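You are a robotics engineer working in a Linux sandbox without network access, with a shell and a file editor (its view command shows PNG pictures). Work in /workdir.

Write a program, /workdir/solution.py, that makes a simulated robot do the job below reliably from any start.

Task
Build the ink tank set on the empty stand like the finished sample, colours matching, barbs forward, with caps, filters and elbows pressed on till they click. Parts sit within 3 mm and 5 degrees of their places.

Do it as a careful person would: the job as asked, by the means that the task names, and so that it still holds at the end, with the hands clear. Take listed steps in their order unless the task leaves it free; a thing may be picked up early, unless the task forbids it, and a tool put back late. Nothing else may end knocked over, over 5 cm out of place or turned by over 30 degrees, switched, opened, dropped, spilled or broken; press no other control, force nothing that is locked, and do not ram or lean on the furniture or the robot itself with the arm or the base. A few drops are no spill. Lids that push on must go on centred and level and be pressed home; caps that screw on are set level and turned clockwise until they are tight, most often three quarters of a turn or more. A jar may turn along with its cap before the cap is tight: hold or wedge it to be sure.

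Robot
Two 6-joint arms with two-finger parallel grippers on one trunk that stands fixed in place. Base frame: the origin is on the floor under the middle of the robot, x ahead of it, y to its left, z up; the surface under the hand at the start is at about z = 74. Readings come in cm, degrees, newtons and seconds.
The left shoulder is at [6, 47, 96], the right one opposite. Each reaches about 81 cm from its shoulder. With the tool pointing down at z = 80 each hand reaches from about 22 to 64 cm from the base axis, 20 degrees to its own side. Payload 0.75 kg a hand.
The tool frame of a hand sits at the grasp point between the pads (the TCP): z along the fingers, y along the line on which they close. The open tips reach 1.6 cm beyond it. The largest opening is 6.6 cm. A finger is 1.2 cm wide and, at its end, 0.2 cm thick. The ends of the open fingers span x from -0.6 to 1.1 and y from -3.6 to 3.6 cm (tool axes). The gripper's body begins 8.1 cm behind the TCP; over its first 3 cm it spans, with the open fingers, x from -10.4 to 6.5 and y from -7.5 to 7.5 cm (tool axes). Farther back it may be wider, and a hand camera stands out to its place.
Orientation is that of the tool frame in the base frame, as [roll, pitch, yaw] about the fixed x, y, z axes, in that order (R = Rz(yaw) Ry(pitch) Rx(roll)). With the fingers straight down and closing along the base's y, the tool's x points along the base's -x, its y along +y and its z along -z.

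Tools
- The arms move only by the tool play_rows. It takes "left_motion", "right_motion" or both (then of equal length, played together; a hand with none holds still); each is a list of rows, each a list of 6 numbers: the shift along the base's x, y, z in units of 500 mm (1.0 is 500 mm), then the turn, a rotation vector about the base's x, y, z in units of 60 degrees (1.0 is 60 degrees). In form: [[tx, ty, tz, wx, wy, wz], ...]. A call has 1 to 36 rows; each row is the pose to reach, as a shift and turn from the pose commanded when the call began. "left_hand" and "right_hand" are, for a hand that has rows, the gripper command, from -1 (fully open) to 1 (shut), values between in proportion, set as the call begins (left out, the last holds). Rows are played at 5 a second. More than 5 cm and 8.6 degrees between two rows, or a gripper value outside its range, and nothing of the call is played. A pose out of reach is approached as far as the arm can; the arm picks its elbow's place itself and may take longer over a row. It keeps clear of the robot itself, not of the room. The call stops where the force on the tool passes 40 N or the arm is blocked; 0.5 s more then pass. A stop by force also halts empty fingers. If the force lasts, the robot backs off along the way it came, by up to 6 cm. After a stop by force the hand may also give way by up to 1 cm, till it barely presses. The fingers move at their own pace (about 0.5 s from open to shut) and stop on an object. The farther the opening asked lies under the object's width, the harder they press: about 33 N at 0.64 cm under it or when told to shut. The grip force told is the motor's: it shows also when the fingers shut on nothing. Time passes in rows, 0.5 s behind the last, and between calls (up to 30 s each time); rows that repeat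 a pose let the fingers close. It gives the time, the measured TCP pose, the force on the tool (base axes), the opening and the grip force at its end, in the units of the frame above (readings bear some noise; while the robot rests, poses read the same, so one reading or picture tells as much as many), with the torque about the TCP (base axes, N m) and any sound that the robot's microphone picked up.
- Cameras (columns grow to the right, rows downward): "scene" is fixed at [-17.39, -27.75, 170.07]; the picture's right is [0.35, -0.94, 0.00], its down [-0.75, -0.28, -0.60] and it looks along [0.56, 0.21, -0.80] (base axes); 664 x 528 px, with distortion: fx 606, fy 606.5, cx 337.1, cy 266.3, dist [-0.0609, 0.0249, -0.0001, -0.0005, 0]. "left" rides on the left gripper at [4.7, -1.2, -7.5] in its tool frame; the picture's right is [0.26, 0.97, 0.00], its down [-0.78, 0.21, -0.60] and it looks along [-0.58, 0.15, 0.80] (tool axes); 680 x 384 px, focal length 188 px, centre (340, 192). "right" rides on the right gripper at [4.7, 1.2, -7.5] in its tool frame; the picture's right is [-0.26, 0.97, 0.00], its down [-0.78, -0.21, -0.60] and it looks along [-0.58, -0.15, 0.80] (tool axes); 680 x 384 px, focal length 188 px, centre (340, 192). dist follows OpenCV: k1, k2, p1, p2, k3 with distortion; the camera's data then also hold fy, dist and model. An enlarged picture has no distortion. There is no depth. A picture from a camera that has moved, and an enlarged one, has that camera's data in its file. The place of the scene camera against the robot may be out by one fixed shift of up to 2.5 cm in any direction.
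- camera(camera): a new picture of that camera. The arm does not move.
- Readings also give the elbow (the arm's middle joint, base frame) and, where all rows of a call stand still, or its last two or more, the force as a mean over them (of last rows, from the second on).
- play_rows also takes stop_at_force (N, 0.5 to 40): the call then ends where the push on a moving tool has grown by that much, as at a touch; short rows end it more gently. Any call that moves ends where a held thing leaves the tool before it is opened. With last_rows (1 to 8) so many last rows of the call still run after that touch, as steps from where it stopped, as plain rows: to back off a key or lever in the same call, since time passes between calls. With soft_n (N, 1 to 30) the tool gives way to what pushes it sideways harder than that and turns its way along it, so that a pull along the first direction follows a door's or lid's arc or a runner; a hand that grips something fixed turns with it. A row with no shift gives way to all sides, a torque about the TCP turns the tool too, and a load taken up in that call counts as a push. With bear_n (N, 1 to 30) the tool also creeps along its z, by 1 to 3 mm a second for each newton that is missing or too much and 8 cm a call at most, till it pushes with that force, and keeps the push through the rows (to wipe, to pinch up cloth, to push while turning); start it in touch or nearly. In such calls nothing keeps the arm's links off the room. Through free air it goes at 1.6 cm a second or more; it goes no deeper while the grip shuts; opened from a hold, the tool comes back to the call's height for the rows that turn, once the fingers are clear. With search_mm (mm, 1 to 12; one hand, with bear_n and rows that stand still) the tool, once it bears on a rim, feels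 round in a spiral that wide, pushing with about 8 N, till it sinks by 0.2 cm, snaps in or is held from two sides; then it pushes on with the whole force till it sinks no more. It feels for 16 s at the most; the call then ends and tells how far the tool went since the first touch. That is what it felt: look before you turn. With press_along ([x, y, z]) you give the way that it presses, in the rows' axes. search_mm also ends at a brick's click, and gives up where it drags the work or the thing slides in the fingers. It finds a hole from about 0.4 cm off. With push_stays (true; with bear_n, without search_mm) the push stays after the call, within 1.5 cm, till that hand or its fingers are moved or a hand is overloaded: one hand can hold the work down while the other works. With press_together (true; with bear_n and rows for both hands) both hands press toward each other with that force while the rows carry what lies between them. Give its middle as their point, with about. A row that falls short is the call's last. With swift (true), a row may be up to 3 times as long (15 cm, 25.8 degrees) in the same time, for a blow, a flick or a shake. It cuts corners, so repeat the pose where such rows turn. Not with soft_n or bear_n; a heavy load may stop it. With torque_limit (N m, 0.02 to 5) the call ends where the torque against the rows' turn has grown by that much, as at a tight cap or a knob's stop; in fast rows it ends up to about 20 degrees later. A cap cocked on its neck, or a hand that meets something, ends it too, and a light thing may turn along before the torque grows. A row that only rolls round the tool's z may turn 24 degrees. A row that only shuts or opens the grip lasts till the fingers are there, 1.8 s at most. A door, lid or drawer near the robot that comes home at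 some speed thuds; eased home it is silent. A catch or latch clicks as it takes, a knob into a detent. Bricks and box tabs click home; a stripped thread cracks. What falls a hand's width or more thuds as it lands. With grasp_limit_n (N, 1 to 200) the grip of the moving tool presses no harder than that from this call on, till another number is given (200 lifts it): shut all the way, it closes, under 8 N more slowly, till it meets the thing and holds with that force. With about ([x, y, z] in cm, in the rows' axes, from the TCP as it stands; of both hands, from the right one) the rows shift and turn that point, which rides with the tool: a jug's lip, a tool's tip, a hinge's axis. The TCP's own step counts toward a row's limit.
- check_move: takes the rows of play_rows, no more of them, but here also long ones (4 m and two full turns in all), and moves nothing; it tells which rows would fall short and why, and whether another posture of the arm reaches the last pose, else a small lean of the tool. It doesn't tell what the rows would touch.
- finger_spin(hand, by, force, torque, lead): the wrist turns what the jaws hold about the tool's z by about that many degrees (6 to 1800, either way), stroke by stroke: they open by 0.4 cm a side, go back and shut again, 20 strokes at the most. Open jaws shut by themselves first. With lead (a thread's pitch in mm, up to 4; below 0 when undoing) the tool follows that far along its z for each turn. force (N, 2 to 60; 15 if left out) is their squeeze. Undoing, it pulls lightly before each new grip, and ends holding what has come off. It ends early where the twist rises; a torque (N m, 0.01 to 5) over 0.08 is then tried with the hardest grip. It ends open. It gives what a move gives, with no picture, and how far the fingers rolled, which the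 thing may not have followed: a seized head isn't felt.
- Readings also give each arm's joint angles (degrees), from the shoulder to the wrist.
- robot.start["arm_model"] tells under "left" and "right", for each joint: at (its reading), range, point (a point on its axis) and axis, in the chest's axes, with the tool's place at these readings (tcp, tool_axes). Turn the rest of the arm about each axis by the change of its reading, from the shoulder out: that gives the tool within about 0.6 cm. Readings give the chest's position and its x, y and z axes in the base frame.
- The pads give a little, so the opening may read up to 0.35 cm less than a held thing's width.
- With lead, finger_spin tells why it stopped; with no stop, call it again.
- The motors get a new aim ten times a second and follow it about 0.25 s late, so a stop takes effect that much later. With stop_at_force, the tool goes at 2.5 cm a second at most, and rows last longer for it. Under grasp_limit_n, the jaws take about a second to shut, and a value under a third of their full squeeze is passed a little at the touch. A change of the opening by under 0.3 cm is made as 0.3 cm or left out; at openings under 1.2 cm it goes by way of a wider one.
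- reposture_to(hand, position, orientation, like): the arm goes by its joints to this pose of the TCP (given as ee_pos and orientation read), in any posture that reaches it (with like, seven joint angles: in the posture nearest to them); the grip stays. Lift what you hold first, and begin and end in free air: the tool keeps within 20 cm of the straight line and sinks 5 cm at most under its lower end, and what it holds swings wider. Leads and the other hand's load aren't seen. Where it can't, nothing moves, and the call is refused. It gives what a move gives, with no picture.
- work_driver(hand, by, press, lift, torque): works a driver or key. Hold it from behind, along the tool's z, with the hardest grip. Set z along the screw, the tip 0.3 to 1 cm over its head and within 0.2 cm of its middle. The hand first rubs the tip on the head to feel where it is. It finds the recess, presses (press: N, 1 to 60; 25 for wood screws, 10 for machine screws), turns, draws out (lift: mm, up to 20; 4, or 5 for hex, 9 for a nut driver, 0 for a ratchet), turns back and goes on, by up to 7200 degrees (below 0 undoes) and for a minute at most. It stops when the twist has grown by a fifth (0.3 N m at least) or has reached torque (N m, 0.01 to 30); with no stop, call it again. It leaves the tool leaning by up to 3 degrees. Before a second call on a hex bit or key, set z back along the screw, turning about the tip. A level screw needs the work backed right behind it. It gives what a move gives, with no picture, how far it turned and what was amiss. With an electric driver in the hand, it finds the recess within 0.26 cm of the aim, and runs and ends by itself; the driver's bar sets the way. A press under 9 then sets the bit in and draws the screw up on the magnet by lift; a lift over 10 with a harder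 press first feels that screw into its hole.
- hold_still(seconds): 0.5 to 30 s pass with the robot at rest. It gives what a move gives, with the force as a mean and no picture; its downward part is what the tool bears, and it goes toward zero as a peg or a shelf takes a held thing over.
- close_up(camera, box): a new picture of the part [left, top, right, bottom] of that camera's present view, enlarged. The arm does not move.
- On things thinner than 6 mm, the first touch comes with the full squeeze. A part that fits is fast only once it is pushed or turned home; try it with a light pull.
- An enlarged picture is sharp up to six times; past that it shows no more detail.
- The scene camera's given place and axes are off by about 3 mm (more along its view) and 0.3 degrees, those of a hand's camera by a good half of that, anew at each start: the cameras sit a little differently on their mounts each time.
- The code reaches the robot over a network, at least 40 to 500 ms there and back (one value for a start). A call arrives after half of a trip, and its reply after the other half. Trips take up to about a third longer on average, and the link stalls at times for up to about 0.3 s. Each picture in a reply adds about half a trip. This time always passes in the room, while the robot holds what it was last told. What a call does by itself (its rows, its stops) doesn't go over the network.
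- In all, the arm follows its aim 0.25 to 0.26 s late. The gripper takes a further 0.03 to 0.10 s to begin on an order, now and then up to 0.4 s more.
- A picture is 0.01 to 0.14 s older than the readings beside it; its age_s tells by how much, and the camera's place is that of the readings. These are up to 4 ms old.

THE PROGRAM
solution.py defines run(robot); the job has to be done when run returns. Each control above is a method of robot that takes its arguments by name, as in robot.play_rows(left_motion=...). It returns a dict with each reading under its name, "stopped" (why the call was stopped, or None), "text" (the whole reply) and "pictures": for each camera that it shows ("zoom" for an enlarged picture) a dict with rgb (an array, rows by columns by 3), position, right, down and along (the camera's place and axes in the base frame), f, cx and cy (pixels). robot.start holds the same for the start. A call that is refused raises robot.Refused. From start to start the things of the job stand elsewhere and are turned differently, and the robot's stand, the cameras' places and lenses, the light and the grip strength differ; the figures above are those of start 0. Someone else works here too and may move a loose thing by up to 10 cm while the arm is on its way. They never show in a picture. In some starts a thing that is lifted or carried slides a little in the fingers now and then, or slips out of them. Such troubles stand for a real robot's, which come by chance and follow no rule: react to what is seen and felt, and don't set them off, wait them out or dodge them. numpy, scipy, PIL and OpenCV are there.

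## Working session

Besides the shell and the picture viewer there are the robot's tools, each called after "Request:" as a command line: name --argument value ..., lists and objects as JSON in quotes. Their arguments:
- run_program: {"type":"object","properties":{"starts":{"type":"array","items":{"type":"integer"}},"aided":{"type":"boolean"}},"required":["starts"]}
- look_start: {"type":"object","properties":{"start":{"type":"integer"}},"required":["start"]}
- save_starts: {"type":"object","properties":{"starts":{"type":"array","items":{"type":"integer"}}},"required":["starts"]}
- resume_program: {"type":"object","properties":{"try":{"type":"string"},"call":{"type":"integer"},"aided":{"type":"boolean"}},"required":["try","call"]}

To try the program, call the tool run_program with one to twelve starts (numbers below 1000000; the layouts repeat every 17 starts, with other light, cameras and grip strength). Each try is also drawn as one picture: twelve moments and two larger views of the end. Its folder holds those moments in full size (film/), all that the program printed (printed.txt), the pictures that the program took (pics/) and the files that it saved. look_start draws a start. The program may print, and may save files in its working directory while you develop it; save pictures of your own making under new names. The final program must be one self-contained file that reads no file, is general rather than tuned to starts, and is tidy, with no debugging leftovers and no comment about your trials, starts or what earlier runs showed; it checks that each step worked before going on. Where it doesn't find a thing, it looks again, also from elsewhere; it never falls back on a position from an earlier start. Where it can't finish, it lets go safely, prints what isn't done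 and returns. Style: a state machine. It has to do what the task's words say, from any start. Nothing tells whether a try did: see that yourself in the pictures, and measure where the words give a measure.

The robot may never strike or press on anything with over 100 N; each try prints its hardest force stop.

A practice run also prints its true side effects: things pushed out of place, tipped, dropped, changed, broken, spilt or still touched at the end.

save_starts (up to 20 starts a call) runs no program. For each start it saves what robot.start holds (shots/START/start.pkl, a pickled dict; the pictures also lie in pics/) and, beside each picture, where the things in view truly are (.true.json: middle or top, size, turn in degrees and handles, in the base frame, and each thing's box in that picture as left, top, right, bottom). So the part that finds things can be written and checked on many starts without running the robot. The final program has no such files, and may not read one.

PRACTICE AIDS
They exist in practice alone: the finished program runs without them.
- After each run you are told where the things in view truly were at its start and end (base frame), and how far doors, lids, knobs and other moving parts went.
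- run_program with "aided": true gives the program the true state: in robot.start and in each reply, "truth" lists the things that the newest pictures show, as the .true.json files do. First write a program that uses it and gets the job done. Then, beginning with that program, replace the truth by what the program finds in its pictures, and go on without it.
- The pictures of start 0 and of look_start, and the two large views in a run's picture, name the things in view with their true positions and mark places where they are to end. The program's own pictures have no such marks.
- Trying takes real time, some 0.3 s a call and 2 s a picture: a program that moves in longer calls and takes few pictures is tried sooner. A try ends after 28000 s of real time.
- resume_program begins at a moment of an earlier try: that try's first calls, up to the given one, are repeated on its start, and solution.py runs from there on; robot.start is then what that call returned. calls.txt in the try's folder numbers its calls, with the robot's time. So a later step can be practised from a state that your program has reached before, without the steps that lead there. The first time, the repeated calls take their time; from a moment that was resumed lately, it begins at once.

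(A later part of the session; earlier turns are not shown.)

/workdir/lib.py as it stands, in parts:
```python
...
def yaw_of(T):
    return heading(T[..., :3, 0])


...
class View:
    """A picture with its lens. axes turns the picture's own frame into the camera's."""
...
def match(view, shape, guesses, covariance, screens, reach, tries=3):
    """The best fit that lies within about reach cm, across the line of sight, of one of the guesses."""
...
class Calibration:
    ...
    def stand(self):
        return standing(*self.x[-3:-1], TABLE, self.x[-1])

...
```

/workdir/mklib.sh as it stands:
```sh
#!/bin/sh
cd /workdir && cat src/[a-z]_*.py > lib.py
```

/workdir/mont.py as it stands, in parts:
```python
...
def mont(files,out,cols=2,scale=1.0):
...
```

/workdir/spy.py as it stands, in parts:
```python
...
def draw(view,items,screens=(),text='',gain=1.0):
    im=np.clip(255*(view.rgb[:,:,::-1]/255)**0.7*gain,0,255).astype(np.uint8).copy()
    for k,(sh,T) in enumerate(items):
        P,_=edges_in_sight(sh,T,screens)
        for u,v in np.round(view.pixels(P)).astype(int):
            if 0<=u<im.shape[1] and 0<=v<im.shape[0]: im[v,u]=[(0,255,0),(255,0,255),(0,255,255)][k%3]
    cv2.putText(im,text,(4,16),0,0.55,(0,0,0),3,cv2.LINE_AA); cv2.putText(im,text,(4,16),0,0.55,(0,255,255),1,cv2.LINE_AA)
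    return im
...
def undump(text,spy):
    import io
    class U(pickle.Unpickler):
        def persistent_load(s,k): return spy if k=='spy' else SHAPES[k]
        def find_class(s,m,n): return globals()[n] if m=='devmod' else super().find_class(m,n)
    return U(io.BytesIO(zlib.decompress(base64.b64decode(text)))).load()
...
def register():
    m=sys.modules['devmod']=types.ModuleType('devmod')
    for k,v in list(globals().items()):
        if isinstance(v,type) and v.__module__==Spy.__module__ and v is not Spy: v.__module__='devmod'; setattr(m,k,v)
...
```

```bash
cd /workdir; cat src/h_bench.py src/i_sight.py spy.py xp.py e9.py mk.sh fake.py
```

```text
# ----------------------------------------------------------------------------
# The bench: what is where, what is in the way, and how the hands get about.
# ----------------------------------------------------------------------------

class Part:
    """A part. T is its pose on the table, in the tool of its holder, or (in a slot) on the stand."""

    def __init__(self, kind, colour, T):
        self.kind, self.colour, self.shape, self.T = kind, colour, SHAPES[kind], T
        self.holder = self.slot = None


class Bench:
    def __init__(self, robot):
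        self.arms = [Arm(robot, side) for side in ("left", "right")]
        self.parts = []
        self.stand = None
        self.others = []  # shape and pose of what else is in the way

    def pose_of(self, part):
        if part.holder:
            return part.holder.tool() @ part.T
        return part.T if part.slot is None else self.stand @ part.T

    def load_of(self, arm):
        return next((part for part in self.parts if part.holder is arm), None)

    def cloud(self, but=None):
        """Points on everything that a hand must keep off."""
        things = [(p.shape, self.pose_of(p)) for p in self.parts if p is not but and not p.holder] + self.others
        if self.stand is not None:
            things.append((STAND, self.stand))
        return np.vstack([np.zeros((0, 3))] + [apply(T, shape.surface) for shape, T in things])

    def route(self, arm, goal):
        """A joint path to the tool pose goal that goes up, across and down, as low as is safe."""
        cloud, load, start = self.cloud(), self.load_of(arm), arm.tool()
        ends = np.array([FINGERTIP]) if load is None else apply(load.T, load.shape.vertices)

        def room(T):
            gaps = list(clearances(T, arm.gap, cloud))
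            if load:
                gaps.append(load.shape.nearest(apply(inv(T @ load.T), cloud)))
            return min(*gaps, apply(T, ends)[:, 2].min() - TABLE)

        def column(T, height):
            return arm.raised(T, np.linspace(0, max(TABLE + height - apply(T, ends)[:, 2].min(), 0), 9))

        near = spans(np.array([arm.q, arm.joints(goal)]), 6, 30)[0] < 1
        routes = []
        for height, tuck in ((0, 0), (5, 0), (12.5, 0), (12.5, 12), (17, 0), (17, 12), (20, 25))[0 if near else 2:]:
            up, down = column(start, height), column(goal, height)[::-1]
            across = np.linspace(up[-1], down[0], 21) + np.outer(np.sin(np.linspace(0, np.pi, 21)), TUCK) * tuck
            gaps = [room(T) for T in arm.tool(across)]
            routes.append((min(gaps), np.vstack([up, across, down])))
            if min(gaps) > np.clip(min(gaps[0], gaps[-1]) - 0.2, 0.8, 2.2):
                return routes[-1][1]
        return max(routes, key=lambda route: route[0])[1]

    def go(self, arm, goal, gap=None):
        """Take the tool to the pose goal, with the other arm out of its way."""
        for other in self.arms:
            if other is not arm and abs(other.q - RESTING).max() > 8:
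                other.follow(self.route(other, other.tool(RESTING)))
        return arm.follow(self.route(arm, goal), **({} if gap is None else arm.opening(gap)))

    def viewpoints(self, arm, target, distances, leans):
        """Free tool poses from which the hand's camera looks at target, the easiest first."""
        yaw, lean, distance = grid(np.arange(-120, 121, 20), leans, distances)
        tools = gripping(target, yaw, lean) @ pose(position=FINGERTIP - arm.mount[:3, 3] - np.outer(distance, SIGHT))
        cost, cloud = strain(arm.joints(tools)), self.cloud()
        return [tools[k] for k in np.argsort(cost) if cost[k] < 1 and min(clearances(tools[k], WIDEST, cloud)) > 2]

    def screens(self, arm, view, but=()):
        """What may hide a thing in a view: shapes, their poses in the camera's frame, margins."""
        back = inv(arm.camera(view.q))
        screens = [(fingers(view.gap), inv(arm.mount), 0.12)]
        for part in self.parts:
            if part not in but and part.holder in (None, arm):
                T = inv(arm.mount) @ part.T if part.holder else back @ self.pose_of(part)
                screens.append((part.shape, T, 0.1))
        return screens


def clearances(tool, gap, cloud):
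    """How far the fingers, and the rest of the hand, keep off the cloud and the table."""
    near = apply(inv(tool), cloud[norm(cloud - apply(tool, -8 * EZ), axis=1) < 17])
    near[:, 1] = abs(near[:, 1])
    return (min(FINGER.nearest(near - gap / 2 * EY), apply(tool, FINGER.vertices)[:, 2].min() - TABLE),
            min(HAND.nearest(near), apply(tool, HAND.vertices)[:, 2].min() - TABLE))


# ----------------------------------------------------------------------------
# Looking at things whose place is roughly known.
# ----------------------------------------------------------------------------

def find_mount(arm):
    """Find how the camera sits on the hand, from the fingers' outline at two openings."""
    T = inv(arm.told_mount)
    covariance = carried(doubt(0.2, 0.2), pose(), T[:3, 3])
    for gap in (1.5, 5.0):
        arm.set_gap(gap)
        view = arm.picture(apply(arm.tool(), corners((-1, -gap / 2 - 1.2, -1.5), (1.5, gap / 2 + 1.2, 2))))
        fit = match(view, fingers(arm.gap), [T], covariance, (), 0.5)
        if fit.score < 0.55:
            return False
        T, covariance = fit.T, inv(inv(covariance) + 0.3 * fit.information)
    arm.mount = inv(T)
    return True


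def variants(T, turns, depths=(0,)):
    """A pose in the camera's frame, turned about its z and moved by shares of its distance."""
    return [pose(position=depth * T[:3, 3]) @ T @ turn("z", angle) for angle in turns for depth in depths]


def search_stand(bench, arm, view, middle):
    """The best fit of the stand within some 12 cm of middle."""
    back, screens, fits = inv(arm.camera(view.q)), bench.screens(arm, view), []
    for x, y in zip(*grid((-8, 0, 8), (-8, 0, 8))):
        T = back @ shift(middle[0] + x, middle[1] + y, TABLE)
        guesses = variants(T, np.arange(-20, 21, 4), (-0.05, 0, 0.05))
        fits.append(match(view, STAND, guesses, doubt(4, 6), screens, 5.5, 2))
    return max(fits, key=lambda fit: fit.score * min(fit.count, 600))


def stand_fit(bench, arm, reach):
    """A view of the stand, which is within reach cm of its known place, and its fit."""
    view = arm.picture(apply(bench.stand, STAND.box(reach)))
    T = inv(arm.camera(view.q)) @ bench.stand
    guesses = variants(T, np.array([-1.2, 0, 1.2]) * reach, np.array([-0.012, 0, 0.012]) * reach)
    covariance = carried(doubt(0.4 * reach, 1.2 * reach), pose(), T[:3, 3])
    return view, match(view, STAND, guesses, covariance, bench.screens(arm, view), reach)



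# ---- dev only ----
import pickle, time, os, traceback, base64, zlib
np.set_printoptions(precision=2,suppress=True,linewidth=200)
class Spy:
    def __init__(s,robot):
        s.robot=robot; s.start=robot.start; s.Refused=robot.Refused; s.tag=None; s.log=[('start',{'tag':None},s.strip(robot.start))]; s.n=0; s.t=robot.start.get('time',0); s.truth=robot.start.get('truth')
    def strip(s,r):
        q={k:v for k,v in r.items() if k!='pictures'}
        q['pictures']={c:{k:v for k,v in p.items() if k!='rgb'} for c,p in r.get('pictures',{}).items()}
        return q
    def __getattr__(s,name):
        if name.startswith('__'): raise AttributeError(name)
        def call(**kw):
            r=getattr(s.robot,name)(**kw); s.n+=1; s.t=r.get('time',s.t); s.truth=r.get('truth',s.truth)
            s.log.append((name,dict(kw,tag=s.tag),s.strip(r))); return r
        return call
    def save(s): pickle.dump(s.log,open('log.pkl','wb'))
def draw(view,items,screens=(),text='',gain=1.0):
    im=np.clip(255*(view.rgb[:,:,::-1]/255)**0.7*gain,0,255).astype(np.uint8).copy()
    for k,(sh,T) in enumerate(items):
        P,_=edges_in_sight(sh,T,screens)
        for u,v in np.round(view.pixels(P)).astype(int):
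            if 0<=u<im.shape[1] and 0<=v<im.shape[0]: im[v,u]=[(0,255,0),(255,0,255),(0,255,255)][k%3]
    cv2.putText(im,text,(4,16),0,0.55,(0,0,0),3,cv2.LINE_AA); cv2.putText(im,text,(4,16),0,0.55,(0,255,255),1,cv2.LINE_AA)
    return im
def truth_pose(t):
    kind=[k for k in('plate','tank','cap','filter','elbow') if k in t['name']][0]
    return kind,shift(*t['centre'])@turn('z',t['yaw']+90)@shift(*-SHAPES[kind].middle)
def extra(t): return ' | '.join(l for l in t.split('\n') if not l.startswith(('left','right','chest','time','stops so far')))
class Pk(pickle.Pickler):
    def persistent_id(s,o):
        if isinstance(o,Spy): return 'spy'
        if isinstance(o,Shape):
            for k,v in SHAPES.items():
                if v is o: return k
def dump(o,name):
    import io
    b=io.BytesIO(); Pk(b).dump(o); open(name,'wb').write(base64.b64encode(zlib.compress(b.getvalue())))
def undump(text,spy):
    import io
    class U(pickle.Unpickler):
        def persistent_load(s,k): return spy if k=='spy' else SHAPES[k]
        def find_class(s,m,n): return globals()[n] if m=='devmod' else super().find_class(m,n)
    return U(io.BytesIO(zlib.decompress(base64.b64decode(text)))).load()
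import sys,types
def register():
    m=sys.modules['devmod']=types.ModuleType('devmod')
    for k,v in list(globals().items()):
        if isinstance(v,type) and v.__module__==Spy.__module__ and v is not Spy: v.__module__='devmod'; setattr(m,k,v)
SPY=None; SHOW=True
def say(*a): print(f'[{SPY.n if SPY else 0}]',*a,file=open('say.txt','a'))
class XP:
    def __init__(s,spy):
        s.spy=spy; s.L,s.R=s.arms=[Arm(spy,h) for h in('left','right')]; s.cal=Calibration(s.arms); s.held={}
        for a in s.arms: a.lens.rgb=None
        s.things={t['name']+(str(i) if 'filter' in t['name'] else ''):truth_pose(t) for i,t in enumerate(spy.start['truth'])}
    def say(s,*a): print(f'[{s.spy.n}]',*a,file=open('say.txt','a'))
    def show(s,v,items,scr,text): cv2.imwrite(f'd{s.spy.n:04d}.jpg',draw(v,items,scr,f'{s.spy.n} '+text),[1,92])
    def screens(s,a,but=None):
        B=inv(a.camera()); S=[(fingers(a.gap),inv(a.mount),0.12)]
        for n,(k,T) in s.things.items():
            if n==but: continue
            S.append((SHAPES[k],inv(a.mount)@s.held[n],0.1) if n in s.held else (SHAPES[k],B@T,0.3))
        return S
    def grip(s,a,gap,**kw): a.play([a.aim],**a.opening(gap),**kw)
    def fingers(s,a):
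        T=inv(a.mount); C=carried(doubt(.2,.2),pose(),T[:3,3])
        for g in (5,1.5):
            s.grip(a,g); sh=fingers(a.gap); v=a.picture(apply(a.tool(),corners((-1,-g/2-1.2,-1.5),(1.5,g/2+1.2,2))))
            f=match(v,sh,[T],C,(),0.5); T=f.T; C=inv(inv(C)+f.information*.3); s.show(v,[(sh,T)],(),f'{f.score:.2f}')
            s.say('fingers',f'{f.score:.2f}',step_between(a.told_mount,inv(T))/[1,1,1,DEG,DEG,DEG])
        a.mount=inv(T)
    def viewpose(s,p,yaw,lean,d): return gripping(p,yaw,lean)@shift(*FINGERTIP)@shift(-4.7+.2*d,0,7.5-d)
    def stand(s,a,reach=.6,add=True):
        T=s.cal.stand(); v=a.picture(apply(T,corners(STAND.low-reach,STAND.high+reach))); G=inv(a.camera())@T; scr=s.screens(a)
        gs=[shift(*G[:3,3]*k)@G@turn('z',y) for y in(-6,-3,0,3,6) for k in(-.04,0,.04)] if reach>1 else [G]
        f=match(v,STAND,gs,carried(doubt(reach*.4,reach*1.2),pose(),G[:3,3]),scr,reach)
        s.show(v,[(STAND,f.T)],scr,f'{f.score:.2f}'); W=a.camera()@f.T
        s.say('stand',a.side,f'{f.score:.2f}',f.count,step_between(T,W)/[1,1,1,DEG,DEG,DEG])
        if add and f.score>.5: s.cal.add(a,v,f)
        return a.camera()@f.T
    def look(s,a,n,reach=1.,cov=doubt(.5,(2,2,8)),T=None):
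        k,T0=s.things[n]; T=T0 if T is None else T; sh=SHAPES[k]
        if n in s.held: T=a.tool()@s.held[n]
        v=a.picture(apply(T,corners(sh.low-reach,sh.high+reach))); B=inv(a.camera()); G=B@T; scr=s.screens(a,n)
        f=match(v,sh,[G],carried(cov,G,G[:3,3]),scr,reach); s.show(v,[(sh,f.T)],scr,f'{n} {f.score:.2f}'); W=a.camera()@f.T
        s.say('look',n,f'{f.score:.2f}',f.count,W[:3,3],step_between(pose(),inv(T)@W)/[1,1,1,DEG,DEG,DEG])
        s.things[n]=(k,W)
        if n in s.held: s.held[n]=a.mount@f.T
        return W
    def line(s,a,T,speed=.5,**kw):
        P=a.joints(nudged(a.tool(),np.linspace(0,1,9)[1:,None]*step_between(a.tool(),T))); assert np.isfinite(P).all(),P
        if not a.follow(P,speed,**kw): s.say('STOP',extra(a.text))
    def go(s,a,T,**kw):
        q=a.joints(T); assert np.isfinite(strain(q)),q
        if not a.follow([q],**kw): s.say('STOP',extra(a.text))
    def axes(s,a,p): r=unit(p-a.base[:3,3]); t=unit(np.cross(EZ,r)); return np.array([r,t,np.cross(r,t)])
    def stir(s,a,A,move,radii,dip=0,rate=2.2,**kw):
        j=np.arange(len(radii))*rate; P=(move+np.c_[np.cos(j),np.sin(j),0*j]*radii[:,None])@A
        return a.play(joints_for(pose(position=P)@chain(a.aim))+np.outer(dip+0*j,np.eye(6)[1]),**kw)
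    def settle(s,a,T,point=FINGERTIP,tol=.03,n=8):
        g=apply(T,point); A=s.axes(a,g); R=[]
        for i in range(n):
            E=A@(g-apply(a.tool(),point)); R.append(round(norm(E[:2])*10,1))
            if norm(E[:2])<tol and abs(E[2])<.25: break
            if norm(E[:2])>.3 or abs(E[2])>.25: a.follow([a.joints(T)],.3); a.play([a.q]); continue
            s.stir(a,A,E*[.7,.7,0],np.r_[np.linspace(.35,.1,9),0])
        s.say('  settle',*R,E*10)
    def pick(s,a,n,G,w):
        k,T=s.things[n]; s.go(a,shift(z=12)@T@G,**a.opening(w+1.4)); s.line(a,shift(z=5)@T@G); T=s.look(a,n)
        s.line(a,shift(z=2)@T@G); T=s.look(a,n,.4); s.line(a,T@G,.3); s.say('at grasp',step_between(T@G,a.tool())/[1,1,1,DEG,DEG,DEG])
        s.held[n]=inv(a.tool())@T; s.grip(a,0); s.say('gap',a.gap,extra(a.text)); s.look(a,n,.4,doubt(.2,4)); s.line(a,shift(z=10)@T@G); s.say('gap',a.gap); s.look(a,n,.4,doubt(.2,4))
    def push(s,a,q0,point,F,n=4,hold=2):
        J=(apply(a.tool(q0+.01*np.eye(6)),point)-apply(a.tool(q0),point)).T/.01/DEG/100; tau=J.T@F
        aim=q0+tau/np.array([1.3,5.8,5.8,.95,2,.3])+np.clip(tau*[1,1,1,2,2,2],-1,1)*friction(q0)*.7
        a.play(list(np.linspace(a.aim,aim,n+1)[1:])+[aim]*hold)
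        return np.array(s.spy.log[-1][2].get(a.side+'_mean force',a.force))
    def sink(s,a,point,d,n=5,radius=0,rate=2.2):
        p=apply(a.tool(),point); r=norm((p-a.base[:3,3])[:2]); b=friction(a.q)[1]-(a.aim-a.q)[1]
        s.stir(a,s.axes(a,p),np.zeros(3),np.r_[0,np.ones(n)*radius,0],np.r_[b*.6,b+np.linspace(0,1,n+1)*d/r/DEG],rate)
    def above(s,a,T,point,h):
        q=a.joints(T); r=norm((apply(T,point)-a.base[:3,3])[:2]); return a.tool(q-np.eye(6)[1]*h/r/DEG)
    def rel(s,a,n,goal): return step_between(goal,a.tool()@s.held[n])/[.1,.1,.1,DEG,DEG,DEG]
register()
def run(robot):
    spy=Spy(robot); x=undump(STATE,spy) if STATE else XP(spy)
    try: main(x)
    except Exception: print(traceback.format_exc())
    finally: spy.save(); dump(x,'state_end.b64'); print('calls',spy.n)
register()
def run(robot):
    global SPY
    spy=SPY=Spy(robot); V=[]
    try:
        b=Bench(spy); cal=Calibration(b.arms)
        for a in b.arms: a.lens.rgb=None
        def keep(tag,a,v): V.append((tag,a.side,v.rgb.astype(np.uint8),v.f,v.centre,v.q,v.gap))
        for a,sg in zip(b.arms,(1,-1)):
            b.go(a,gripping((38,sg*8,98),-sg*15,20),WIDEST)
            v=a.picture(apply(shift(52,0,TABLE),STAND.box((12,12,0)))); keep('first',a,v)
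            f=search_stand(b,a,v,(53,0)); W=a.camera()@f.T; say('search',f.score,f.count,W[:3,3],yaw_of(W),tilt_of(W))
            say('mount',find_mount(a))
            if b.stand is None: cal.new_place(W)
            cal.add(a,v,f); used=[a.q]
            for reach in (3,2,1.5,1.2,1.2):
                b.stand=cal.stand(); b.others=[(s,b.stand) for s in(BACK_OF_DESK,SAMPLE_ZONE,TANK_ZONE)]
                P=np.array(b.viewpoints(a,apply(b.stand,STAND.middle),(25,30,38),(5,15,25,35))); Q=a.joints(P)
                T=P[np.argmax(norm((Q[:,None]-used)*[2,1,1,1,1,.5],axis=2).min(1))]; b.go(a,T,WIDEST); used.append(a.q)
                v,f=stand_fit(b,a,reach); say('stand',a.q.round(),round(f.score,2),f.count,step_between(b.stand,a.camera()@f.T)/[1,1,1,DEG,DEG,DEG]); keep('stand',a,v)
                if f.score>.5: cal.add(a,v,f)
                if reach in(2,1.5): keep('wide',a,a.view_of(spy.camera(camera=a.side)['pictures'][a.side]))
            b.stand=cal.stand(); say('STAND',cal.x[-3:])
            for x,y,w,h in ([(4,20,9,14),(-10,12,17,12),(-10,28,17,12),(-8,44,17,12)] if sg>0 else [(-10,-3,17,8),(-8,-15,17,8),(-8,-27,17,8),(-8,-38,17,8),(-8,-49,17,8)]):
                c=apply(b.stand,(x,y,0)); P=np.array(b.viewpoints(a,c,(30,34),(-20,-10,0,10,20)))
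                C=P@a.mount; d=unit(c-C[:,:3,3])
                cost=strain(a.joints(P))+3*C[:,1 if w>h else 0,0]**2+((np.arccos(-d[:,2])/DEG-20)/20)**2+np.maximum(-42-P[:,1,3],0)+abs(a.joints(P)-a.q).max(1)/250
                b.go(a,P[np.argmin(cost)]); v=a.picture(c+corners((-w,-h,0),(w,h,0))); keep('survey',a,v); say('survey',a.q.round(),v.f,cost.min())
        dump(b,'bench.b64')
    except Exception: print(traceback.format_exc())
    finally: spy.save(); pickle.dump(V,open('views.pkl','wb'))
#!/bin/sh
# mk.sh exp.py [statefile]
cd /workdir; ./mklib.sh; cat lib.py spy.py xp.py $1 > solution.py
if [ -n "$2" ]; then echo "STATE='$(cat $2)'" >> solution.py; fi; python3 -c "import solution"
"""dry-run robot: perfect arm, replays start pictures"""
import pickle,numpy as np,copy,lib
from lib import *
class Fake:
    Refused=Exception
    def __init__(s,n):
        s.start=pickle.load(open(f'/workdir/shots/{n}/start.pkl','rb')); s.r=copy.copy(s.start); s.A={h:Arm(s,h) for h in('left','right')}; s.T={h:a.tool() for h,a in s.A.items()}
    def play_rows(s,**k):
        for h,a in s.A.items():
            if h+'_motion' in k:
                R=np.array(k[h+'_motion']); assert np.isfinite(R).all(); T=s.T[h]=nudged(s.T[h],R[-1]*ROW_UNIT); s.r['time']+=.7+.2*len(R)
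                s.r[h+'_ee_pos']=T[:3,3]; s.r[h+'_orientation']=Rotation.from_matrix(T[:3,:3]).as_euler('xyz',True); s.r[h+'_joint angles']=np.insert(a.joints(T)*JOINT_SIGNS[h],2,0)
                if h+'_hand' in k: s.r[h+'_finger_gap']=3.3*(1-k[h+'_hand'])
        return dict(s.r)
    def close_up(s,camera,box=None):
        C=s.T[camera]@s.A[camera].told_mount; p=dict(s.start['pictures'][camera],position=C[:3,3],right=C[:3,0],down=C[:3,1],along=C[:3,2]); return {'pictures':{'zoom':p,camera:p},'text':''}
    camera=close_up
```

```bash
cd /workdir; cat dv.py mont.py; ls runs; ls runs/013_start3; cat runs/013_start3/say.txt; head -c 2500 tmp/all.txt
```

```text
"""dev helpers (offline)"""
import json,cv2,numpy as np,pickle,glob
from scipy.spatial.transform import Rotation as Rot
from mont import mont
np.set_printoptions(precision=3,suppress=True,linewidth=170)
def load(f):
    f=f.replace('.png','').replace('.json','')
    p=json.load(open(f+'.json'))
    for k in ('position','right','down','along'): p[k]=np.array(p[k],float)
    p['rgb']=cv2.imread(f+'.png')[:,:,::-1].copy()
    return p
def Kd(p): return np.array([[p['f'],0,p['cx']],[0,p.get('fy',p['f']),p['cy']],[0,0,1.]]),np.array(p.get('dist',[0,0,0,0,0]),float)
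def Rc(p): return np.stack([p['right'],p['down'],p['along']],1)
def ray(p,u,v):
    K,d=Kd(p); x=cv2.undistortPoints(np.array([[[u,v]]],float),K,d)[0,0]
    r=Rc(p)@np.array([x[0],x[1],1]); return r/np.linalg.norm(r)
def onz(p,u,v,z):
    r=ray(p,u,v); return p['position']+r*(z-p['position'][2])/r[2]
def proj(p,X):
    K,d=Kd(p); Xc=(np.atleast_2d(X)-p['position'])@Rc(p)
    return cv2.projectPoints(Xc.astype(float),np.zeros(3),np.zeros(3),K,d)[0][:,0]
def above(p,u,v,X):
    r=ray(p,u,v); t=((X-p['position'])[:2]@r[:2])/(r[:2]@r[:2]); return p['position']+t*r
SH={'left':np.array([6,47,96.]),'right':np.array([6,-47,96.])}
SG={'left':np.array([-1,1,1,-1,1,-1]),'right':np.ones(6)}
def rpose(r,h):
    T=np.eye(4); T[:3,:3]=Rot.from_euler('xyz',r[h+'_orientation'],degrees=True).as_matrix(); T[:3,3]=r[h+'_ee_pos']; return T
def rq(r,h): return np.radians(np.delete(r[h+'_joint angles'],2)*SG[h])
def pics(run):
    """[(tag,hand,picture,last reading)]"""
    log=pickle.load(open(run+'/log.pkl','rb')); fs=[f for f in sorted(glob.glob(run+'/pics/*.png'),key=lambda f:int(f.split('/')[-1].split('_')[0])) if '/000_' not in f]; out=[]; k=0
    for n,kw,r in log:
        if 'left_ee_pos' in r: last=r
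        if n in('camera','close_up'):
            p=load(fs[k]); p['file']=fs[k]; k+=1; out.append((kw['tag'],kw['camera'],p,dict(last,truth=r.get('truth'))))
    return out
def plot(panels,out,cols=3,w=520,h=260):
    ims=[]
    C=[(200,0,0),(0,0,220),(0,150,0),(0,150,200),(150,0,150),(90,90,90)]
    for title,series in panels:
        im=np.full((h,w,3),255,np.uint8); S=[np.asarray(s,float) for s in series]; S=[np.c_[np.arange(len(s)),s] if s.ndim==1 else s for s in S]
        a=np.vstack(S).min(0); b=np.vstack(S).max(0)+1e-9
        for k,s in enumerate(S):
            P=((s-a)/(b-a)*[w-30,-(h-45)]+[15,h-12]).astype(np.int32)
            if not title.startswith('.'): cv2.polylines(im,[P],False,C[k%6],1,cv2.LINE_AA)
            for p in P: cv2.circle(im,tuple(map(int,p)),2,C[k%6],-1)
        cv2.putText(im,f'{title} x[{a[0]:.2f},{b[0]:.2f}] y[{a[1]:.2f},{b[1]:.2f}]',(5,16),0,0.5,(0,0,0),1,cv2.LINE_AA); cv2.rectangle(im,(0,0),(w-1,h-1),(0,0,0)); ims.append(im)
    mont(ims,out,cols)
def campose(p):
    T=np.eye(4); U,_,V=np.linalg.svd(Rc(p)); T[:3,:3]=U@V; T[:3,3]=p['position']; return T
def mkview(p):
    import lib; return lib.View(p['rgb'],p['f'],(p['cx']-0.5,p['cy']-0.5))
def draw(view,items,screens=(),scale=1,text='',gain=1.0):
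    import lib
    im=np.clip(255*(view.rgb[:,:,::-1]/255)**0.7*gain,0,255).astype(np.uint8).copy()
    if scale!=1: im=cv2.resize(im,None,fx=scale,fy=scale,interpolation=cv2.INTER_CUBIC)
    for k,(sh,T) in enumerate(items):
        P,_=lib.edges_in_sight(sh,T,screens)
        for u,v in (view.pixels(P)+.5)*scale-.5:
            u=int(round(u));v=int(round(v))
            if 0<=u<im.shape[1] and 0<=v<im.shape[0]: im[v,u]=[(0,255,0),(255,0,255),(0,255,255)][k%3]
    cv2.putText(im,text,(4,16),0,0.55,(0,255,255),1,cv2.LINE_AA)
    return im
import sys,cv2,numpy as np
def mont(files,out,cols=2,scale=1.0):
    ims=[cv2.imread(f) if isinstance(f,str) else f for f in files]
    h=max(i.shape[0] for i in ims); w=max(i.shape[1] for i in ims)
    rows=(len(ims)+cols-1)//cols
    M=np.zeros((rows*h,cols*w,3),np.uint8)
    for k,i in enumerate(ims):
        M[k//cols*h:k//cols*h+i.shape[0],k%cols*w:k%cols*w+i.shape[1]]=i
    if scale!=1: M=cv2.resize(M,None,fx=scale,fy=scale,interpolation=cv2.INTER_AREA if scale<1 else cv2.INTER_CUBIC)
    cv2.imwrite(out,M)
if __name__=='__main__':
    mont(sys.argv[4:],sys.argv[1],int(sys.argv[2]),float(sys.argv[3]))
002_start10
003_start0
004_start0
005_start0
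005_start15
007_start0
007_start3
007_start5
008_start0
009_start0
010_start0
011_start0
011_start17
012_start0
013_start0
013_start1
013_start10
013_start11
013_start2
013_start3
013_start4
013_start5
013_start6
013_start7
013_start8
013_start9
bench.b64
calls.txt
film
film.png
log.pkl
pics
printed.txt
say.txt
solution.py
views.pkl
[3] search 0.8433456481733055 1147 [61.26  3.03 74.47] -2.3194810801470664 3.3365950589833733
[7] mount True
[9] stand [-17.  32.  67. -32.  69.  72.] 0.89 1164 [-0.18 -0.2   0.76 -0.34  0.37 -0.55]
[11] stand [-40.  46.  25.   4.  96.   2.] 0.89 1185 [-0.12  0.19 -0.1   0.38  0.56 -0.06]
[14] stand [-39.   7. 103.   1.  35.   3.] 0.89 1158 [-0.07  0.04  0.11  0.2   0.4   0.15]
[17] stand [-50.  52.  41.  24.  73. -52.] 0.88 1160 [ 0.09 -0.    0.04 -0.13  0.1  -0.08]
[19] stand [-39.  33.  67.   0.  57.   2.] 0.9 1173 [-0.02  0.04  0.05  0.13 -0.03  0.07]
[19] STAND [59.89  2.32 -0.9 ]
[21] survey [-22.  44.  43.   3.  84.  -1.] 455.9 0.20755755006671522
[23] survey [-27.  38.  53.  -9.  89.  74.] 365.7 0.3218228822018825
[25] survey [-9. 25. 68. -8. 88. 93.] 433.9 0.10129205171856256
[27] survey [  9.  29.  69.  -7.  86. 111.] 367.5 0.09319613568907736
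[30] search 0.8155548825891806 768 [60.51  3.71 75.33] -1.6053671635066524 2.139276367212078
[34] mount True
[36] stand [ 21.  36.  60.  33.  68. -65.] 0.92 1168 [-0.18  0.21 -0.19 -0.52  1.5   0.22]
[38] stand [44. 49. 45. -3. 60.  6.] 0.88 1161 [ 0.   -0.11 -0.11 -0.25 -0.05 -0.09]
[41] stand [ 58.  55.  41. -33.  67.  68.] 0.89 1145 [ 0.11 -0.14 -0.07  0.15  0.2   0.05]
[44] stand [44. 28. 82. -2. 34.  7.] 0.87 1163 [ 0.03  0.02 -0.03 -0.11  0.03 -0.08]
[46] stand [ 30.  19.  85.  24.  46. -40.] 0.85 1160 [-0.02 -0.04  0.03 -0.14  0.04 -0.09]
[46] STAND [60.12  2.54 -0.57]
[48] survey [ 35.  34.  58.  15.  73. -47.] 441.4 0.9094909641329887
[50] survey [ 29.  46.  38.   9.  92. -69.] 423.8 0.30449898010220877
[52] survey [ 15.  32.  56.   9.  90. -83.] 496.4 0.09649388493007154
[54] survey [  3.  27.  64.  10.  89. -96.] 500.3 0.07289530985276682
[56] survey [ 19.  22.  73. -21.  86. -79.] 562.8 0.45426999724317074
0 [-17.39 -27.75 170.07] [ 0.5574  0.2094 -0.8034] 606.0 (528, 664, 3) [34.87, 4.94, 102.74] [40.06, -40.02, 104.58] [0.0, -0.0, 96.0] 187.6 [6.0, 47.0, 0.0] [6.0, -47.0, 0.0]
     black filler cap (32.7, -27.3, 74.8) 151.0 0 (1.6, 1.6, 1.7)
     blue filler cap (54.1, -42.3, 74.8) -66.0 0 (1.6, 1.6, 1.7)
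     red filler cap (39.6, -3.2, 74.8) 93.0 0 (1.6, 1.6, 1.7)
     yellow filler cap (33.7, -32.7, 74.8) -145.0 0 (1.6, 1.6, 1.7)
     black outlet elbow (33.9, -16.3, 75.0) -66.0 0 (1.3, 2.4, 2.0)
     blue outlet elbow (42.4, -25.1, 75.0) -13.0 0 (1.3, 2.4, 2.0)
     red outlet elbow (37.4, -28.9, 74.6) 173.0 90 (1.3, 2.4, 2.0)
     white disc filter (49.2, -26.7, 75.3) -170.0 0 (1.7, 1.7, 2.6)
     white disc filter (37.8, -23.2, 75.3) -141.0 0 (1.7, 1.7, 2.6)
     white disc filter (33.5, -11.6, 75.3) -168.0 0 (1.7, 1.7, 2.6)
     white disc filter (55.8, -47.6, 75.3) 154.0 0 (1.7, 1.7, 2.6)
     tank cover plate (46.0, -17.0, 75.1) 0.0 0 (16.1, 5.6, 2.3)
     black square tank (47.9, 36.8, 78.8) -159.0 0 (3.6, 5.2, 9.6)
     blue square tank (42.3, 3.2, 78.8) 171.0 0 (3.6, 5.2, 9.6)
     red square tank (49.5, 14.0, 78.8) -147.0 0 (3.6, 5.2, 9.6)
     yellow square tank (40.5, 41.3, 78.8) -179.0 0 (3.6, 5.2, 9.6)
1 [ 98.2  -26.78 161.24] [-0.5444  0.2813 -0.7903] 565.3 (528, 664, 3) [33.26, 11.68, 100.32] [32.18, -14.5, 102.26] [0.01, 0.01, 96.0] 187.6 [6.0, 47.0, 0.0] [6.0, -47.0, 0.0]
     black filler cap (37.6, -16.7, 74.8) 158.0 0 (1.6, 1.6, 1.7)
     blue filler cap (36.8, -32.0, 75.4) 9.0 0 (1.6, 1.6, 1.7)
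     red filler cap (31.0, -16.1, 74.8) 45.0 0 (1.6, 1.6, 1.7)
     yellow filler cap (51.7, -17.5, 74.8) 121.0 0 (1.6, 1.6, 1.7)
     black outlet elbow (54.4, -45.9, 75.0) -179.0 0 (1.3, 2.4, 2.0)
     blue outlet elbow (50.8, -10.1, 75.0) -86.0 0 (1.3, 2.4, 2.0)
     red outlet elbow (37.2, -9.1, 75.0) -36.0 0 (1.3, 2.4, 2.0)
     white disc filter (42.1, -15.3, 75.3) -134.0 0 (1.7, 1.7, 2.6)
     white disc filter (39.6, -22.0, 75.3) 27.0 0 (1.7, 1.7, 2.6)
     white disc filter (52.9, -13.6, 75.3) -58.0 0 (1.7, 1.7, 2.6)
     white disc filter (43.5, -10.4, 75.3) 48.0 0 (1.7, 1.7, 2.6)
     tank cover plate (39.1, -0.5, 75.1) 17.0 0 (16.1, 5.6, 2.3)
     black square tank (39.6, 27.6, 78.8) 147.0 0 (3.6, 5.2, 9.6)
     blue square tank (42.0, 46.3, 78.8) -50.0 0 (3.6, 5.2, 9.6)
     red square tank (55.1, 38.4, 78.8) -66.0 0 (3.6, 5.2, 9.6)
     yellow square tank (40.3, 10.6, 78.8) 159.0 0 (3.6, 5.2, 9.6)
2 [ 86.34 -45.14 151.48] [-0.5
```

View /workdir/start0/pics/000_scene.png

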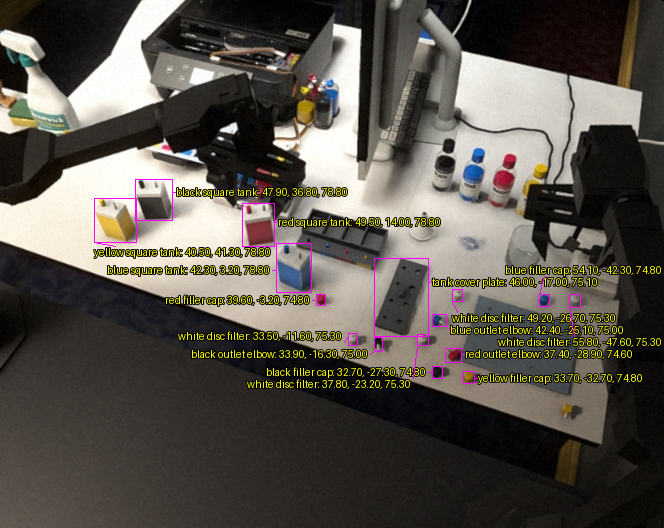

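```bash
cd /workdir; ./mklib.sh; cat > sv.py <<'E'
"""load survey runs"""
import sys,pickle,re,json,glob
exec(open('/workdir/lib.py').read()); exec(open('/workdir/spy.py').read()); register()
from mont import mont
def rundir(n): return sorted(glob.glob(f'/workdir/runs/01[34]_start{n}'))[-1]
def load(n):
    d=rundir(n); b=undump(open(d+'/bench.b64').read(),None); V=[]
    for tag,side,rgb,f,c,q,gap in pickle.load(open(d+'/views.pkl','rb')):
        v=View(rgb,f,c); v.q,v.gap,v.tag=q,gap,tag; v.arm=b.arms[side=='right']; V.append(v)
    return b,V
def truth(n):
    out=[];cur=None
    for l in open('/workdir/tmp/all.txt'):
        if l[0]!=' ': cur=int(l.split()[0]); continue
        if cur==n%17:
            m=re.match(r'\s*(.*?) \((.*?)\) (\S+) (\S+) ',l); out.append(dict(name=m[1],centre=np.array(eval(m[2])),yaw=float(m[3]),tilt=float(m[4])))
    return out
E
cat > t9.py <<'E'
from sv import *
for n in range(12):
    b,V=load(n); print(n,b.stand[:2,3],yaw_of(b.stand).round(1),len(truth(n)))
b,V=load(4)
mont([draw(v,[],(),v.tag) for v in V if v.tag=='survey'],'tmp/a.png',3)
E
python3 t9.py
```

```text
0 [55.76 -2.  ] -0.1 16
1 [55.68  2.95] -0.0 16
2 [50.43  3.02] -0.1 16
3 [60.12  2.54] -0.6 16
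4 [45.77 -1.86] 0.1 16
5 [60.42  3.02] -0.3 16
6 [44.93  2.95] -0.4 16
7 [55.82 -2.25] -0.5 16
8 [50.22  2.74] -0.5 16
9 [50.99  3.4 ] 0.2 16
10 [45.76  3.36] 0.3 16
11 [51.19 -7.15] 0.0 16
```

Request:
run_program --starts '[12,13,14,15,16]' --aided true

```text
start 12: the program ran to its end; ended at 91 s after 56 calls; force stops 0; side effects: none; picture: runs/014_start12/film.png
truly, at the start (base frame, cm): tank cover plate middle [29.6, -7.3, 75.1], turned -90.0 degrees; black square tank middle [31.0, 27.0, 78.8], turned -171.0 degrees; blue square tank middle [45.6, 42.6, 78.8], turned -54.0 degrees; red square tank middle [41.5, 29.1, 78.8], turned 55.0 degrees; yellow square tank middle [39.9, 16.4, 78.8], turned 132.0 degrees; black filler cap middle [45.4, -32.4, 75.4], turned 16.0 degrees; white disc filter middle [28.4, -39.0, 75.3], turned 141.0 degrees; black outlet elbow middle [26.6, -44.1, 75.0], turned 75.0 degrees; blue filler cap middle [41.6, -29.0, 75.4], turned 32.0 degrees; white disc filter middle [41.9, 3.4, 75.3], turned 31.0 degrees; blue outlet elbow middle [35.8, -18.4, 75.0], turned 46.0 degrees; red filler cap middle [49.1, -38.0, 74.8], turned -43.0 degrees; white disc filter middle [49.1, -12.0, 75.3], turned 62.0 degrees; red outlet elbow middle [39.5, -17.7, 75.0], turned 170.0 degrees; yellow filler cap middle [39.8, -8.4, 74.8], turned 77.0 degrees; white disc filter middle [40.0, -21.8, 75.3], turned 124.0 degrees
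truly, at the end (base frame, cm): tank cover plate middle [29.6, -7.3, 75.1], turned -90.0 degrees; black square tank middle [31.0, 27.0, 78.8], turned -171.0 degrees; blue square tank middle [45.6, 42.6, 78.8], turned -54.0 degrees; red square tank middle [41.5, 29.1, 78.8], turned 55.0 degrees; yellow square tank middle [39.9, 16.4, 78.8], turned 132.0 degrees; black filler cap middle [45.4, -32.4, 75.4], turned 16.0 degrees; black outlet elbow middle [26.6, -44.1, 75.0], turned 75.0 degrees; blue filler cap middle [41.6, -29.0, 75.4], turned 32.0 degrees; white disc filter middle [41.9, 3.4, 75.3], turned 31.0 degrees; blue outlet elbow middle [35.8, -18.4, 75.0], turned 46.0 degrees; red filler cap middle [49.1, -38.0, 74.8], turned -43.0 degrees; white disc filter middle [49.1, -12.0, 75.3], turned 62.0 degrees; red outlet elbow middle [39.5, -17.7, 75.0], turned 170.0 degrees; yellow filler cap middle [39.8, -8.4, 74.8], turned 77.0 degrees; white disc filter middle [40.0, -21.8, 75.3], turned 124.0 degrees; yellow outlet elbow middle [44.8, -21.0, 75.0], turned -31.0 degrees

start 13: the program ran to its end; ended at 103 s after 56 calls; force stops 0; side effects: none; picture: runs/014_start13/film.png
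truly, at the start (base frame, cm): tank cover plate middle [28.7, 4.4, 75.1], turned -70.0 degrees; black square tank middle [26.4, 41.6, 78.8], turned 63.0 degrees; blue square tank middle [38.0, 17.4, 78.8], turned 58.0 degrees; red square tank middle [41.0, 33.1, 78.8], turned -112.0 degrees; yellow square tank middle [37.4, 25.3, 78.8], turned 68.0 degrees; black filler cap middle [29.9, -26.2, 74.8], turned -160.0 degrees; white disc filter middle [34.6, -51.8, 75.3], turned 105.0 degrees; black outlet elbow middle [40.6, -47.6, 75.6], turned -89.0 degrees; blue filler cap middle [45.0, -47.2, 74.8], turned 0.0 degrees; white disc filter middle [39.9, -32.6, 75.9], turned 85.0 degrees; blue outlet elbow middle [35.5, -15.3, 75.0], turned 110.0 degrees; red filler cap middle [27.6, -43.4, 75.4], turned 93.0 degrees; white disc filter middle [34.8, -46.0, 75.9], turned 107.0 degrees; red outlet elbow middle [27.8, -11.2, 75.0], turned -108.0 degrees; yellow filler cap middle [24.1, -51.1, 74.8], turned -87.0 degrees; white disc filter middle [30.2, -32.7, 75.9], turned -179.0 degrees
truly, at the end (base frame, cm): tank cover plate middle [28.7, 4.4, 75.1], turned -70.0 degrees; black square tank middle [26.4, 41.6, 78.8], turned 63.0 degrees; blue square tank middle [38.0, 17.4, 78.8], turned 58.0 degrees; red square tank middle [41.0, 33.1, 78.8], turned -112.0 degrees; yellow square tank middle [37.4, 25.3, 78.8], turned 68.0 degrees; black filler cap middle [29.9, -26.2, 74.8], turned -160.0 degrees; white disc filter middle [34.6, -51.8, 75.3], turned 105.0 degrees; black outlet elbow middle [40.6, -47.6, 75.6], turned -89.0 degrees; blue filler cap middle [45.0, -47.2, 74.8], turned 0.0 degrees; white disc filter middle [39.9, -32.6, 75.9], turned 85.0 degrees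; blue outlet elbow middle [35.5, -15.3, 75.0], turned 110.0 degrees; red filler cap middle [27.6, -43.4, 75.4], turned 93.0 degrees; white disc filter middle [34.8, -46.0, 75.9], turned 107.0 degrees; red outlet elbow middle [27.8, -11.2, 75.0], turned -108.0 degrees; yellow filler cap middle [24.1, -51.1, 74.8], turned -87.0 degrees; white disc filter middle [30.2, -32.7, 75.9], turned -179.0 degrees

start 14: the program ran to its end; ended at 86 s after 56 calls; force stops 0; side effects: none; picture: runs/014_start14/film.png
truly, at the start (base frame, cm): tank cover plate middle [31.9, -9.0, 75.1], turned -77.0 degrees; black square tank middle [33.0, 17.7, 78.8], turned -165.0 degrees; blue square tank middle [40.2, 34.4, 78.8], turned -51.0 degrees; red square tank middle [44.9, 20.1, 78.8], turned -58.0 degrees; yellow square tank middle [37.6, 9.9, 78.8], turned 135.0 degrees; black filler cap middle [41.0, -45.6, 74.8], turned -10.0 degrees; white disc filter middle [49.7, -27.9, 75.3], turned -146.0 degrees; black outlet elbow middle [43.3, -16.4, 75.0], turned 135.0 degrees; blue filler cap middle [32.2, -35.9, 75.4], turned 179.0 degrees; white disc filter middle [48.6, -34.3, 75.3], turned -109.0 degrees; blue outlet elbow middle [48.3, -18.1, 75.0], turned -82.0 degrees; red filler cap middle [39.2, 3.4, 74.8], turned -41.0 degrees; white disc filter middle [36.0, -37.0, 75.9], turned -20.0 degrees; red outlet elbow middle [41.9, -20.8, 75.0], turned -86.0 degrees; yellow filler cap middle [47.2, -12.9, 74.8], turned 83.0 degrees; white disc filter middle [34.9, -23.1, 75.3], turned -121.0 degrees
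truly, at the end (base frame, cm): tank cover plate middle [31.9, -9.0, 75.1], turned -77.0 degrees; black square tank middle [33.0, 17.7, 78.8], turned -165.0 degrees; blue square tank middle [40.2, 34.4, 78.8], turned -51.0 degrees; red square tank middle [44.9, 20.1, 78.8], turned -58.0 degrees; yellow square tank middle [37.6, 9.9, 78.8], turned 135.0 degrees; black filler cap middle [41.0, -45.6, 74.8], turned -10.0 degrees; white disc filter middle [49.7, -27.9, 75.3], turned -146.0 degrees; black outlet elbow middle [43.3, -16.4, 75.0], turned 135.0 degrees; blue filler cap middle [32.2, -35.9, 75.4], turned 179.0 degrees; white disc filter middle [48.6, -34.3, 75.3], turned -109.0 degrees; blue outlet elbow middle [48.3, -18.1, 75.0], turned -82.0 degrees; red filler cap middle [39.2, 3.4, 74.8], turned -41.0 degrees; white disc filter middle [36.0, -37.0, 75.9], turned -20.0 degrees; red outlet elbow middle [41.9, -20.8, 75.0], turned -86.0 degrees; yellow filler cap middle [47.2, -12.9, 74.8], turned 83.0 degrees; white disc filter middle [34.9, -23.1, 75.3], turned -121.0 degrees

start 15: the program ran to its end; ended at 93 s after 56 calls; force stops 0; side effects: none; picture: runs/014_start15/film.png
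truly, at the start (base frame, cm): tank cover plate middle [33.8, -17.5, 75.1], turned 86.0 degrees; black square tank middle [41.1, 33.9, 78.8], turned 99.0 degrees; blue square tank middle [36.2, 26.8, 78.8], turned -3.0 degrees; red square tank middle [39.6, 16.6, 78.8], turned 35.0 degrees; yellow square tank middle [28.5, 5.3, 78.8], turned -97.0 degrees; black filler cap middle [27.2, -24.1, 74.8], turned -159.0 degrees; white disc filter middle [25.1, -16.4, 75.3], turned -59.0 degrees; black outlet elbow middle [35.4, -38.8, 75.6], turned -163.0 degrees; blue filler cap middle [40.8, -19.5, 74.8], turned -140.0 degrees; blue outlet elbow middle [45.1, -37.9, 75.0], turned 138.0 degrees; red filler cap middle [28.4, -38.6, 75.4], turned 93.0 degrees; white disc filter middle [37.7, -33.5, 75.9], turned -13.0 degrees; red outlet elbow middle [40.3, -46.9, 75.6], turned -119.0 degrees; yellow filler cap middle [44.4, -51.7, 74.8], turned 180.0 degrees; white disc filter middle [43.5, -33.3, 75.3], turned 177.0 degrees; yellow outlet elbow middle [31.7, -2.3, 75.0], turned 27.0 degrees
truly, at the end (base frame, cm): tank cover plate middle [33.8, -17.5, 75.1], turned 86.0 degrees; black square tank middle [41.1, 33.9, 78.8], turned 99.0 degrees; blue square tank middle [36.2, 26.8, 78.8], turned -3.0 degrees; red square tank middle [39.6, 16.6, 78.8], turned 35.0 degrees; yellow square tank middle [28.5, 5.3, 78.8], turned -97.0 degrees; black filler cap middle [27.2, -24.1, 74.8], turned -159.0 degrees; white disc filter middle [25.1, -16.4, 75.3], turned -59.0 degrees; black outlet elbow middle [35.4, -38.8, 75.6], turned -163.0 degrees; blue filler cap middle [40.8, -19.5, 74.8], turned -140.0 degrees; white disc filter middle [23.1, -31.2, 75.3], turned -170.0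 degrees; blue outlet elbow middle [45.1, -37.9, 75.0], turned 138.0 degrees; red filler cap middle [28.4, -38.6, 75.4], turned 93.0 degrees; white disc filter middle [37.7, -33.5, 75.9], turned -13.0 degrees; red outlet elbow middle [40.3, -46.9, 75.6], turned -119.0 degrees; yellow filler cap middle [44.4, -51.7, 74.8], turned 180.0 degrees; white disc filter middle [43.5, -33.3, 75.3], turned 177.0 degrees

start 16: the program ran to its end; ended at 94 s after 56 calls; force stops 0; side effects: none; picture: runs/014_start16/film.png
truly, at the start (base frame, cm): tank cover plate middle [29.0, -7.1, 75.1], turned -9.0 degrees; black square tank middle [39.8, 25.0, 78.8], turned 158.0 degrees; blue square tank middle [30.4, 37.8, 78.8], turned -142.0 degrees; red square tank middle [29.8, 23.9, 78.8], turned -129.0 degrees; yellow square tank middle [35.0, 13.8, 78.8], turned 135.0 degrees; black filler cap middle [24.3, -51.4, 74.8], turned 100.0 degrees; white disc filter middle [33.5, -26.9, 75.3], turned 127.0 degrees; black outlet elbow middle [31.8, -39.2, 75.6], turned -74.0 degrees; blue filler cap middle [33.9, -18.2, 74.8], turned 148.0 degrees; white disc filter middle [44.7, -17.0, 75.3], turned -108.0 degrees; blue outlet elbow middle [32.2, -34.4, 75.6], turned -113.0 degrees; red filler cap middle [24.2, -43.5, 74.8], turned -77.0 degrees; white disc filter middle [25.6, -19.2, 75.3], turned -2.0 degrees; red outlet elbow middle [26.3, -15.4, 75.0], turned 156.0 degrees; yellow filler cap middle [30.2, -16.0, 74.8], turned 170.0 degrees; white disc filter middle [38.9, -19.5, 75.3], turned -39.0 degrees
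truly, at the end (base frame, cm): tank cover plate middle [29.0, -7.1, 75.1], turned -9.0 degrees; black square tank middle [39.8, 25.0, 78.8], turned 158.0 degrees; blue square tank middle [30.4, 37.8, 78.8], turned -142.0 degrees; red square tank middle [29.8, 23.9, 78.8], turned -129.0 degrees; yellow square tank middle [35.0, 13.8, 78.8], turned 135.0 degrees; black filler cap middle [24.3, -51.4, 74.8], turned 100.0 degrees; white disc filter middle [33.5, -26.9, 75.3], turned 127.0 degrees; black outlet elbow middle [31.8, -39.2, 75.6], turned -74.0 degrees; blue filler cap middle [33.9, -18.2, 74.8], turned 148.0 degrees; white disc filter middle [44.7, -17.0, 75.3], turned -108.0 degrees; blue outlet elbow middle [32.2, -34.4, 75.6], turned -113.0 degrees; red filler cap middle [24.2, -43.5, 74.8], turned -77.0 degrees; white disc filter middle [25.6, -19.2, 75.3], turned -2.0 degrees; red outlet elbow middle [26.3, -15.4, 75.0], turned 156.0 degrees; yellow filler cap middle [30.2, -16.0, 74.8], turned 170.0 degrees; white disc filter middle [38.9, -19.5, 75.3], turned -39.0 degrees
```

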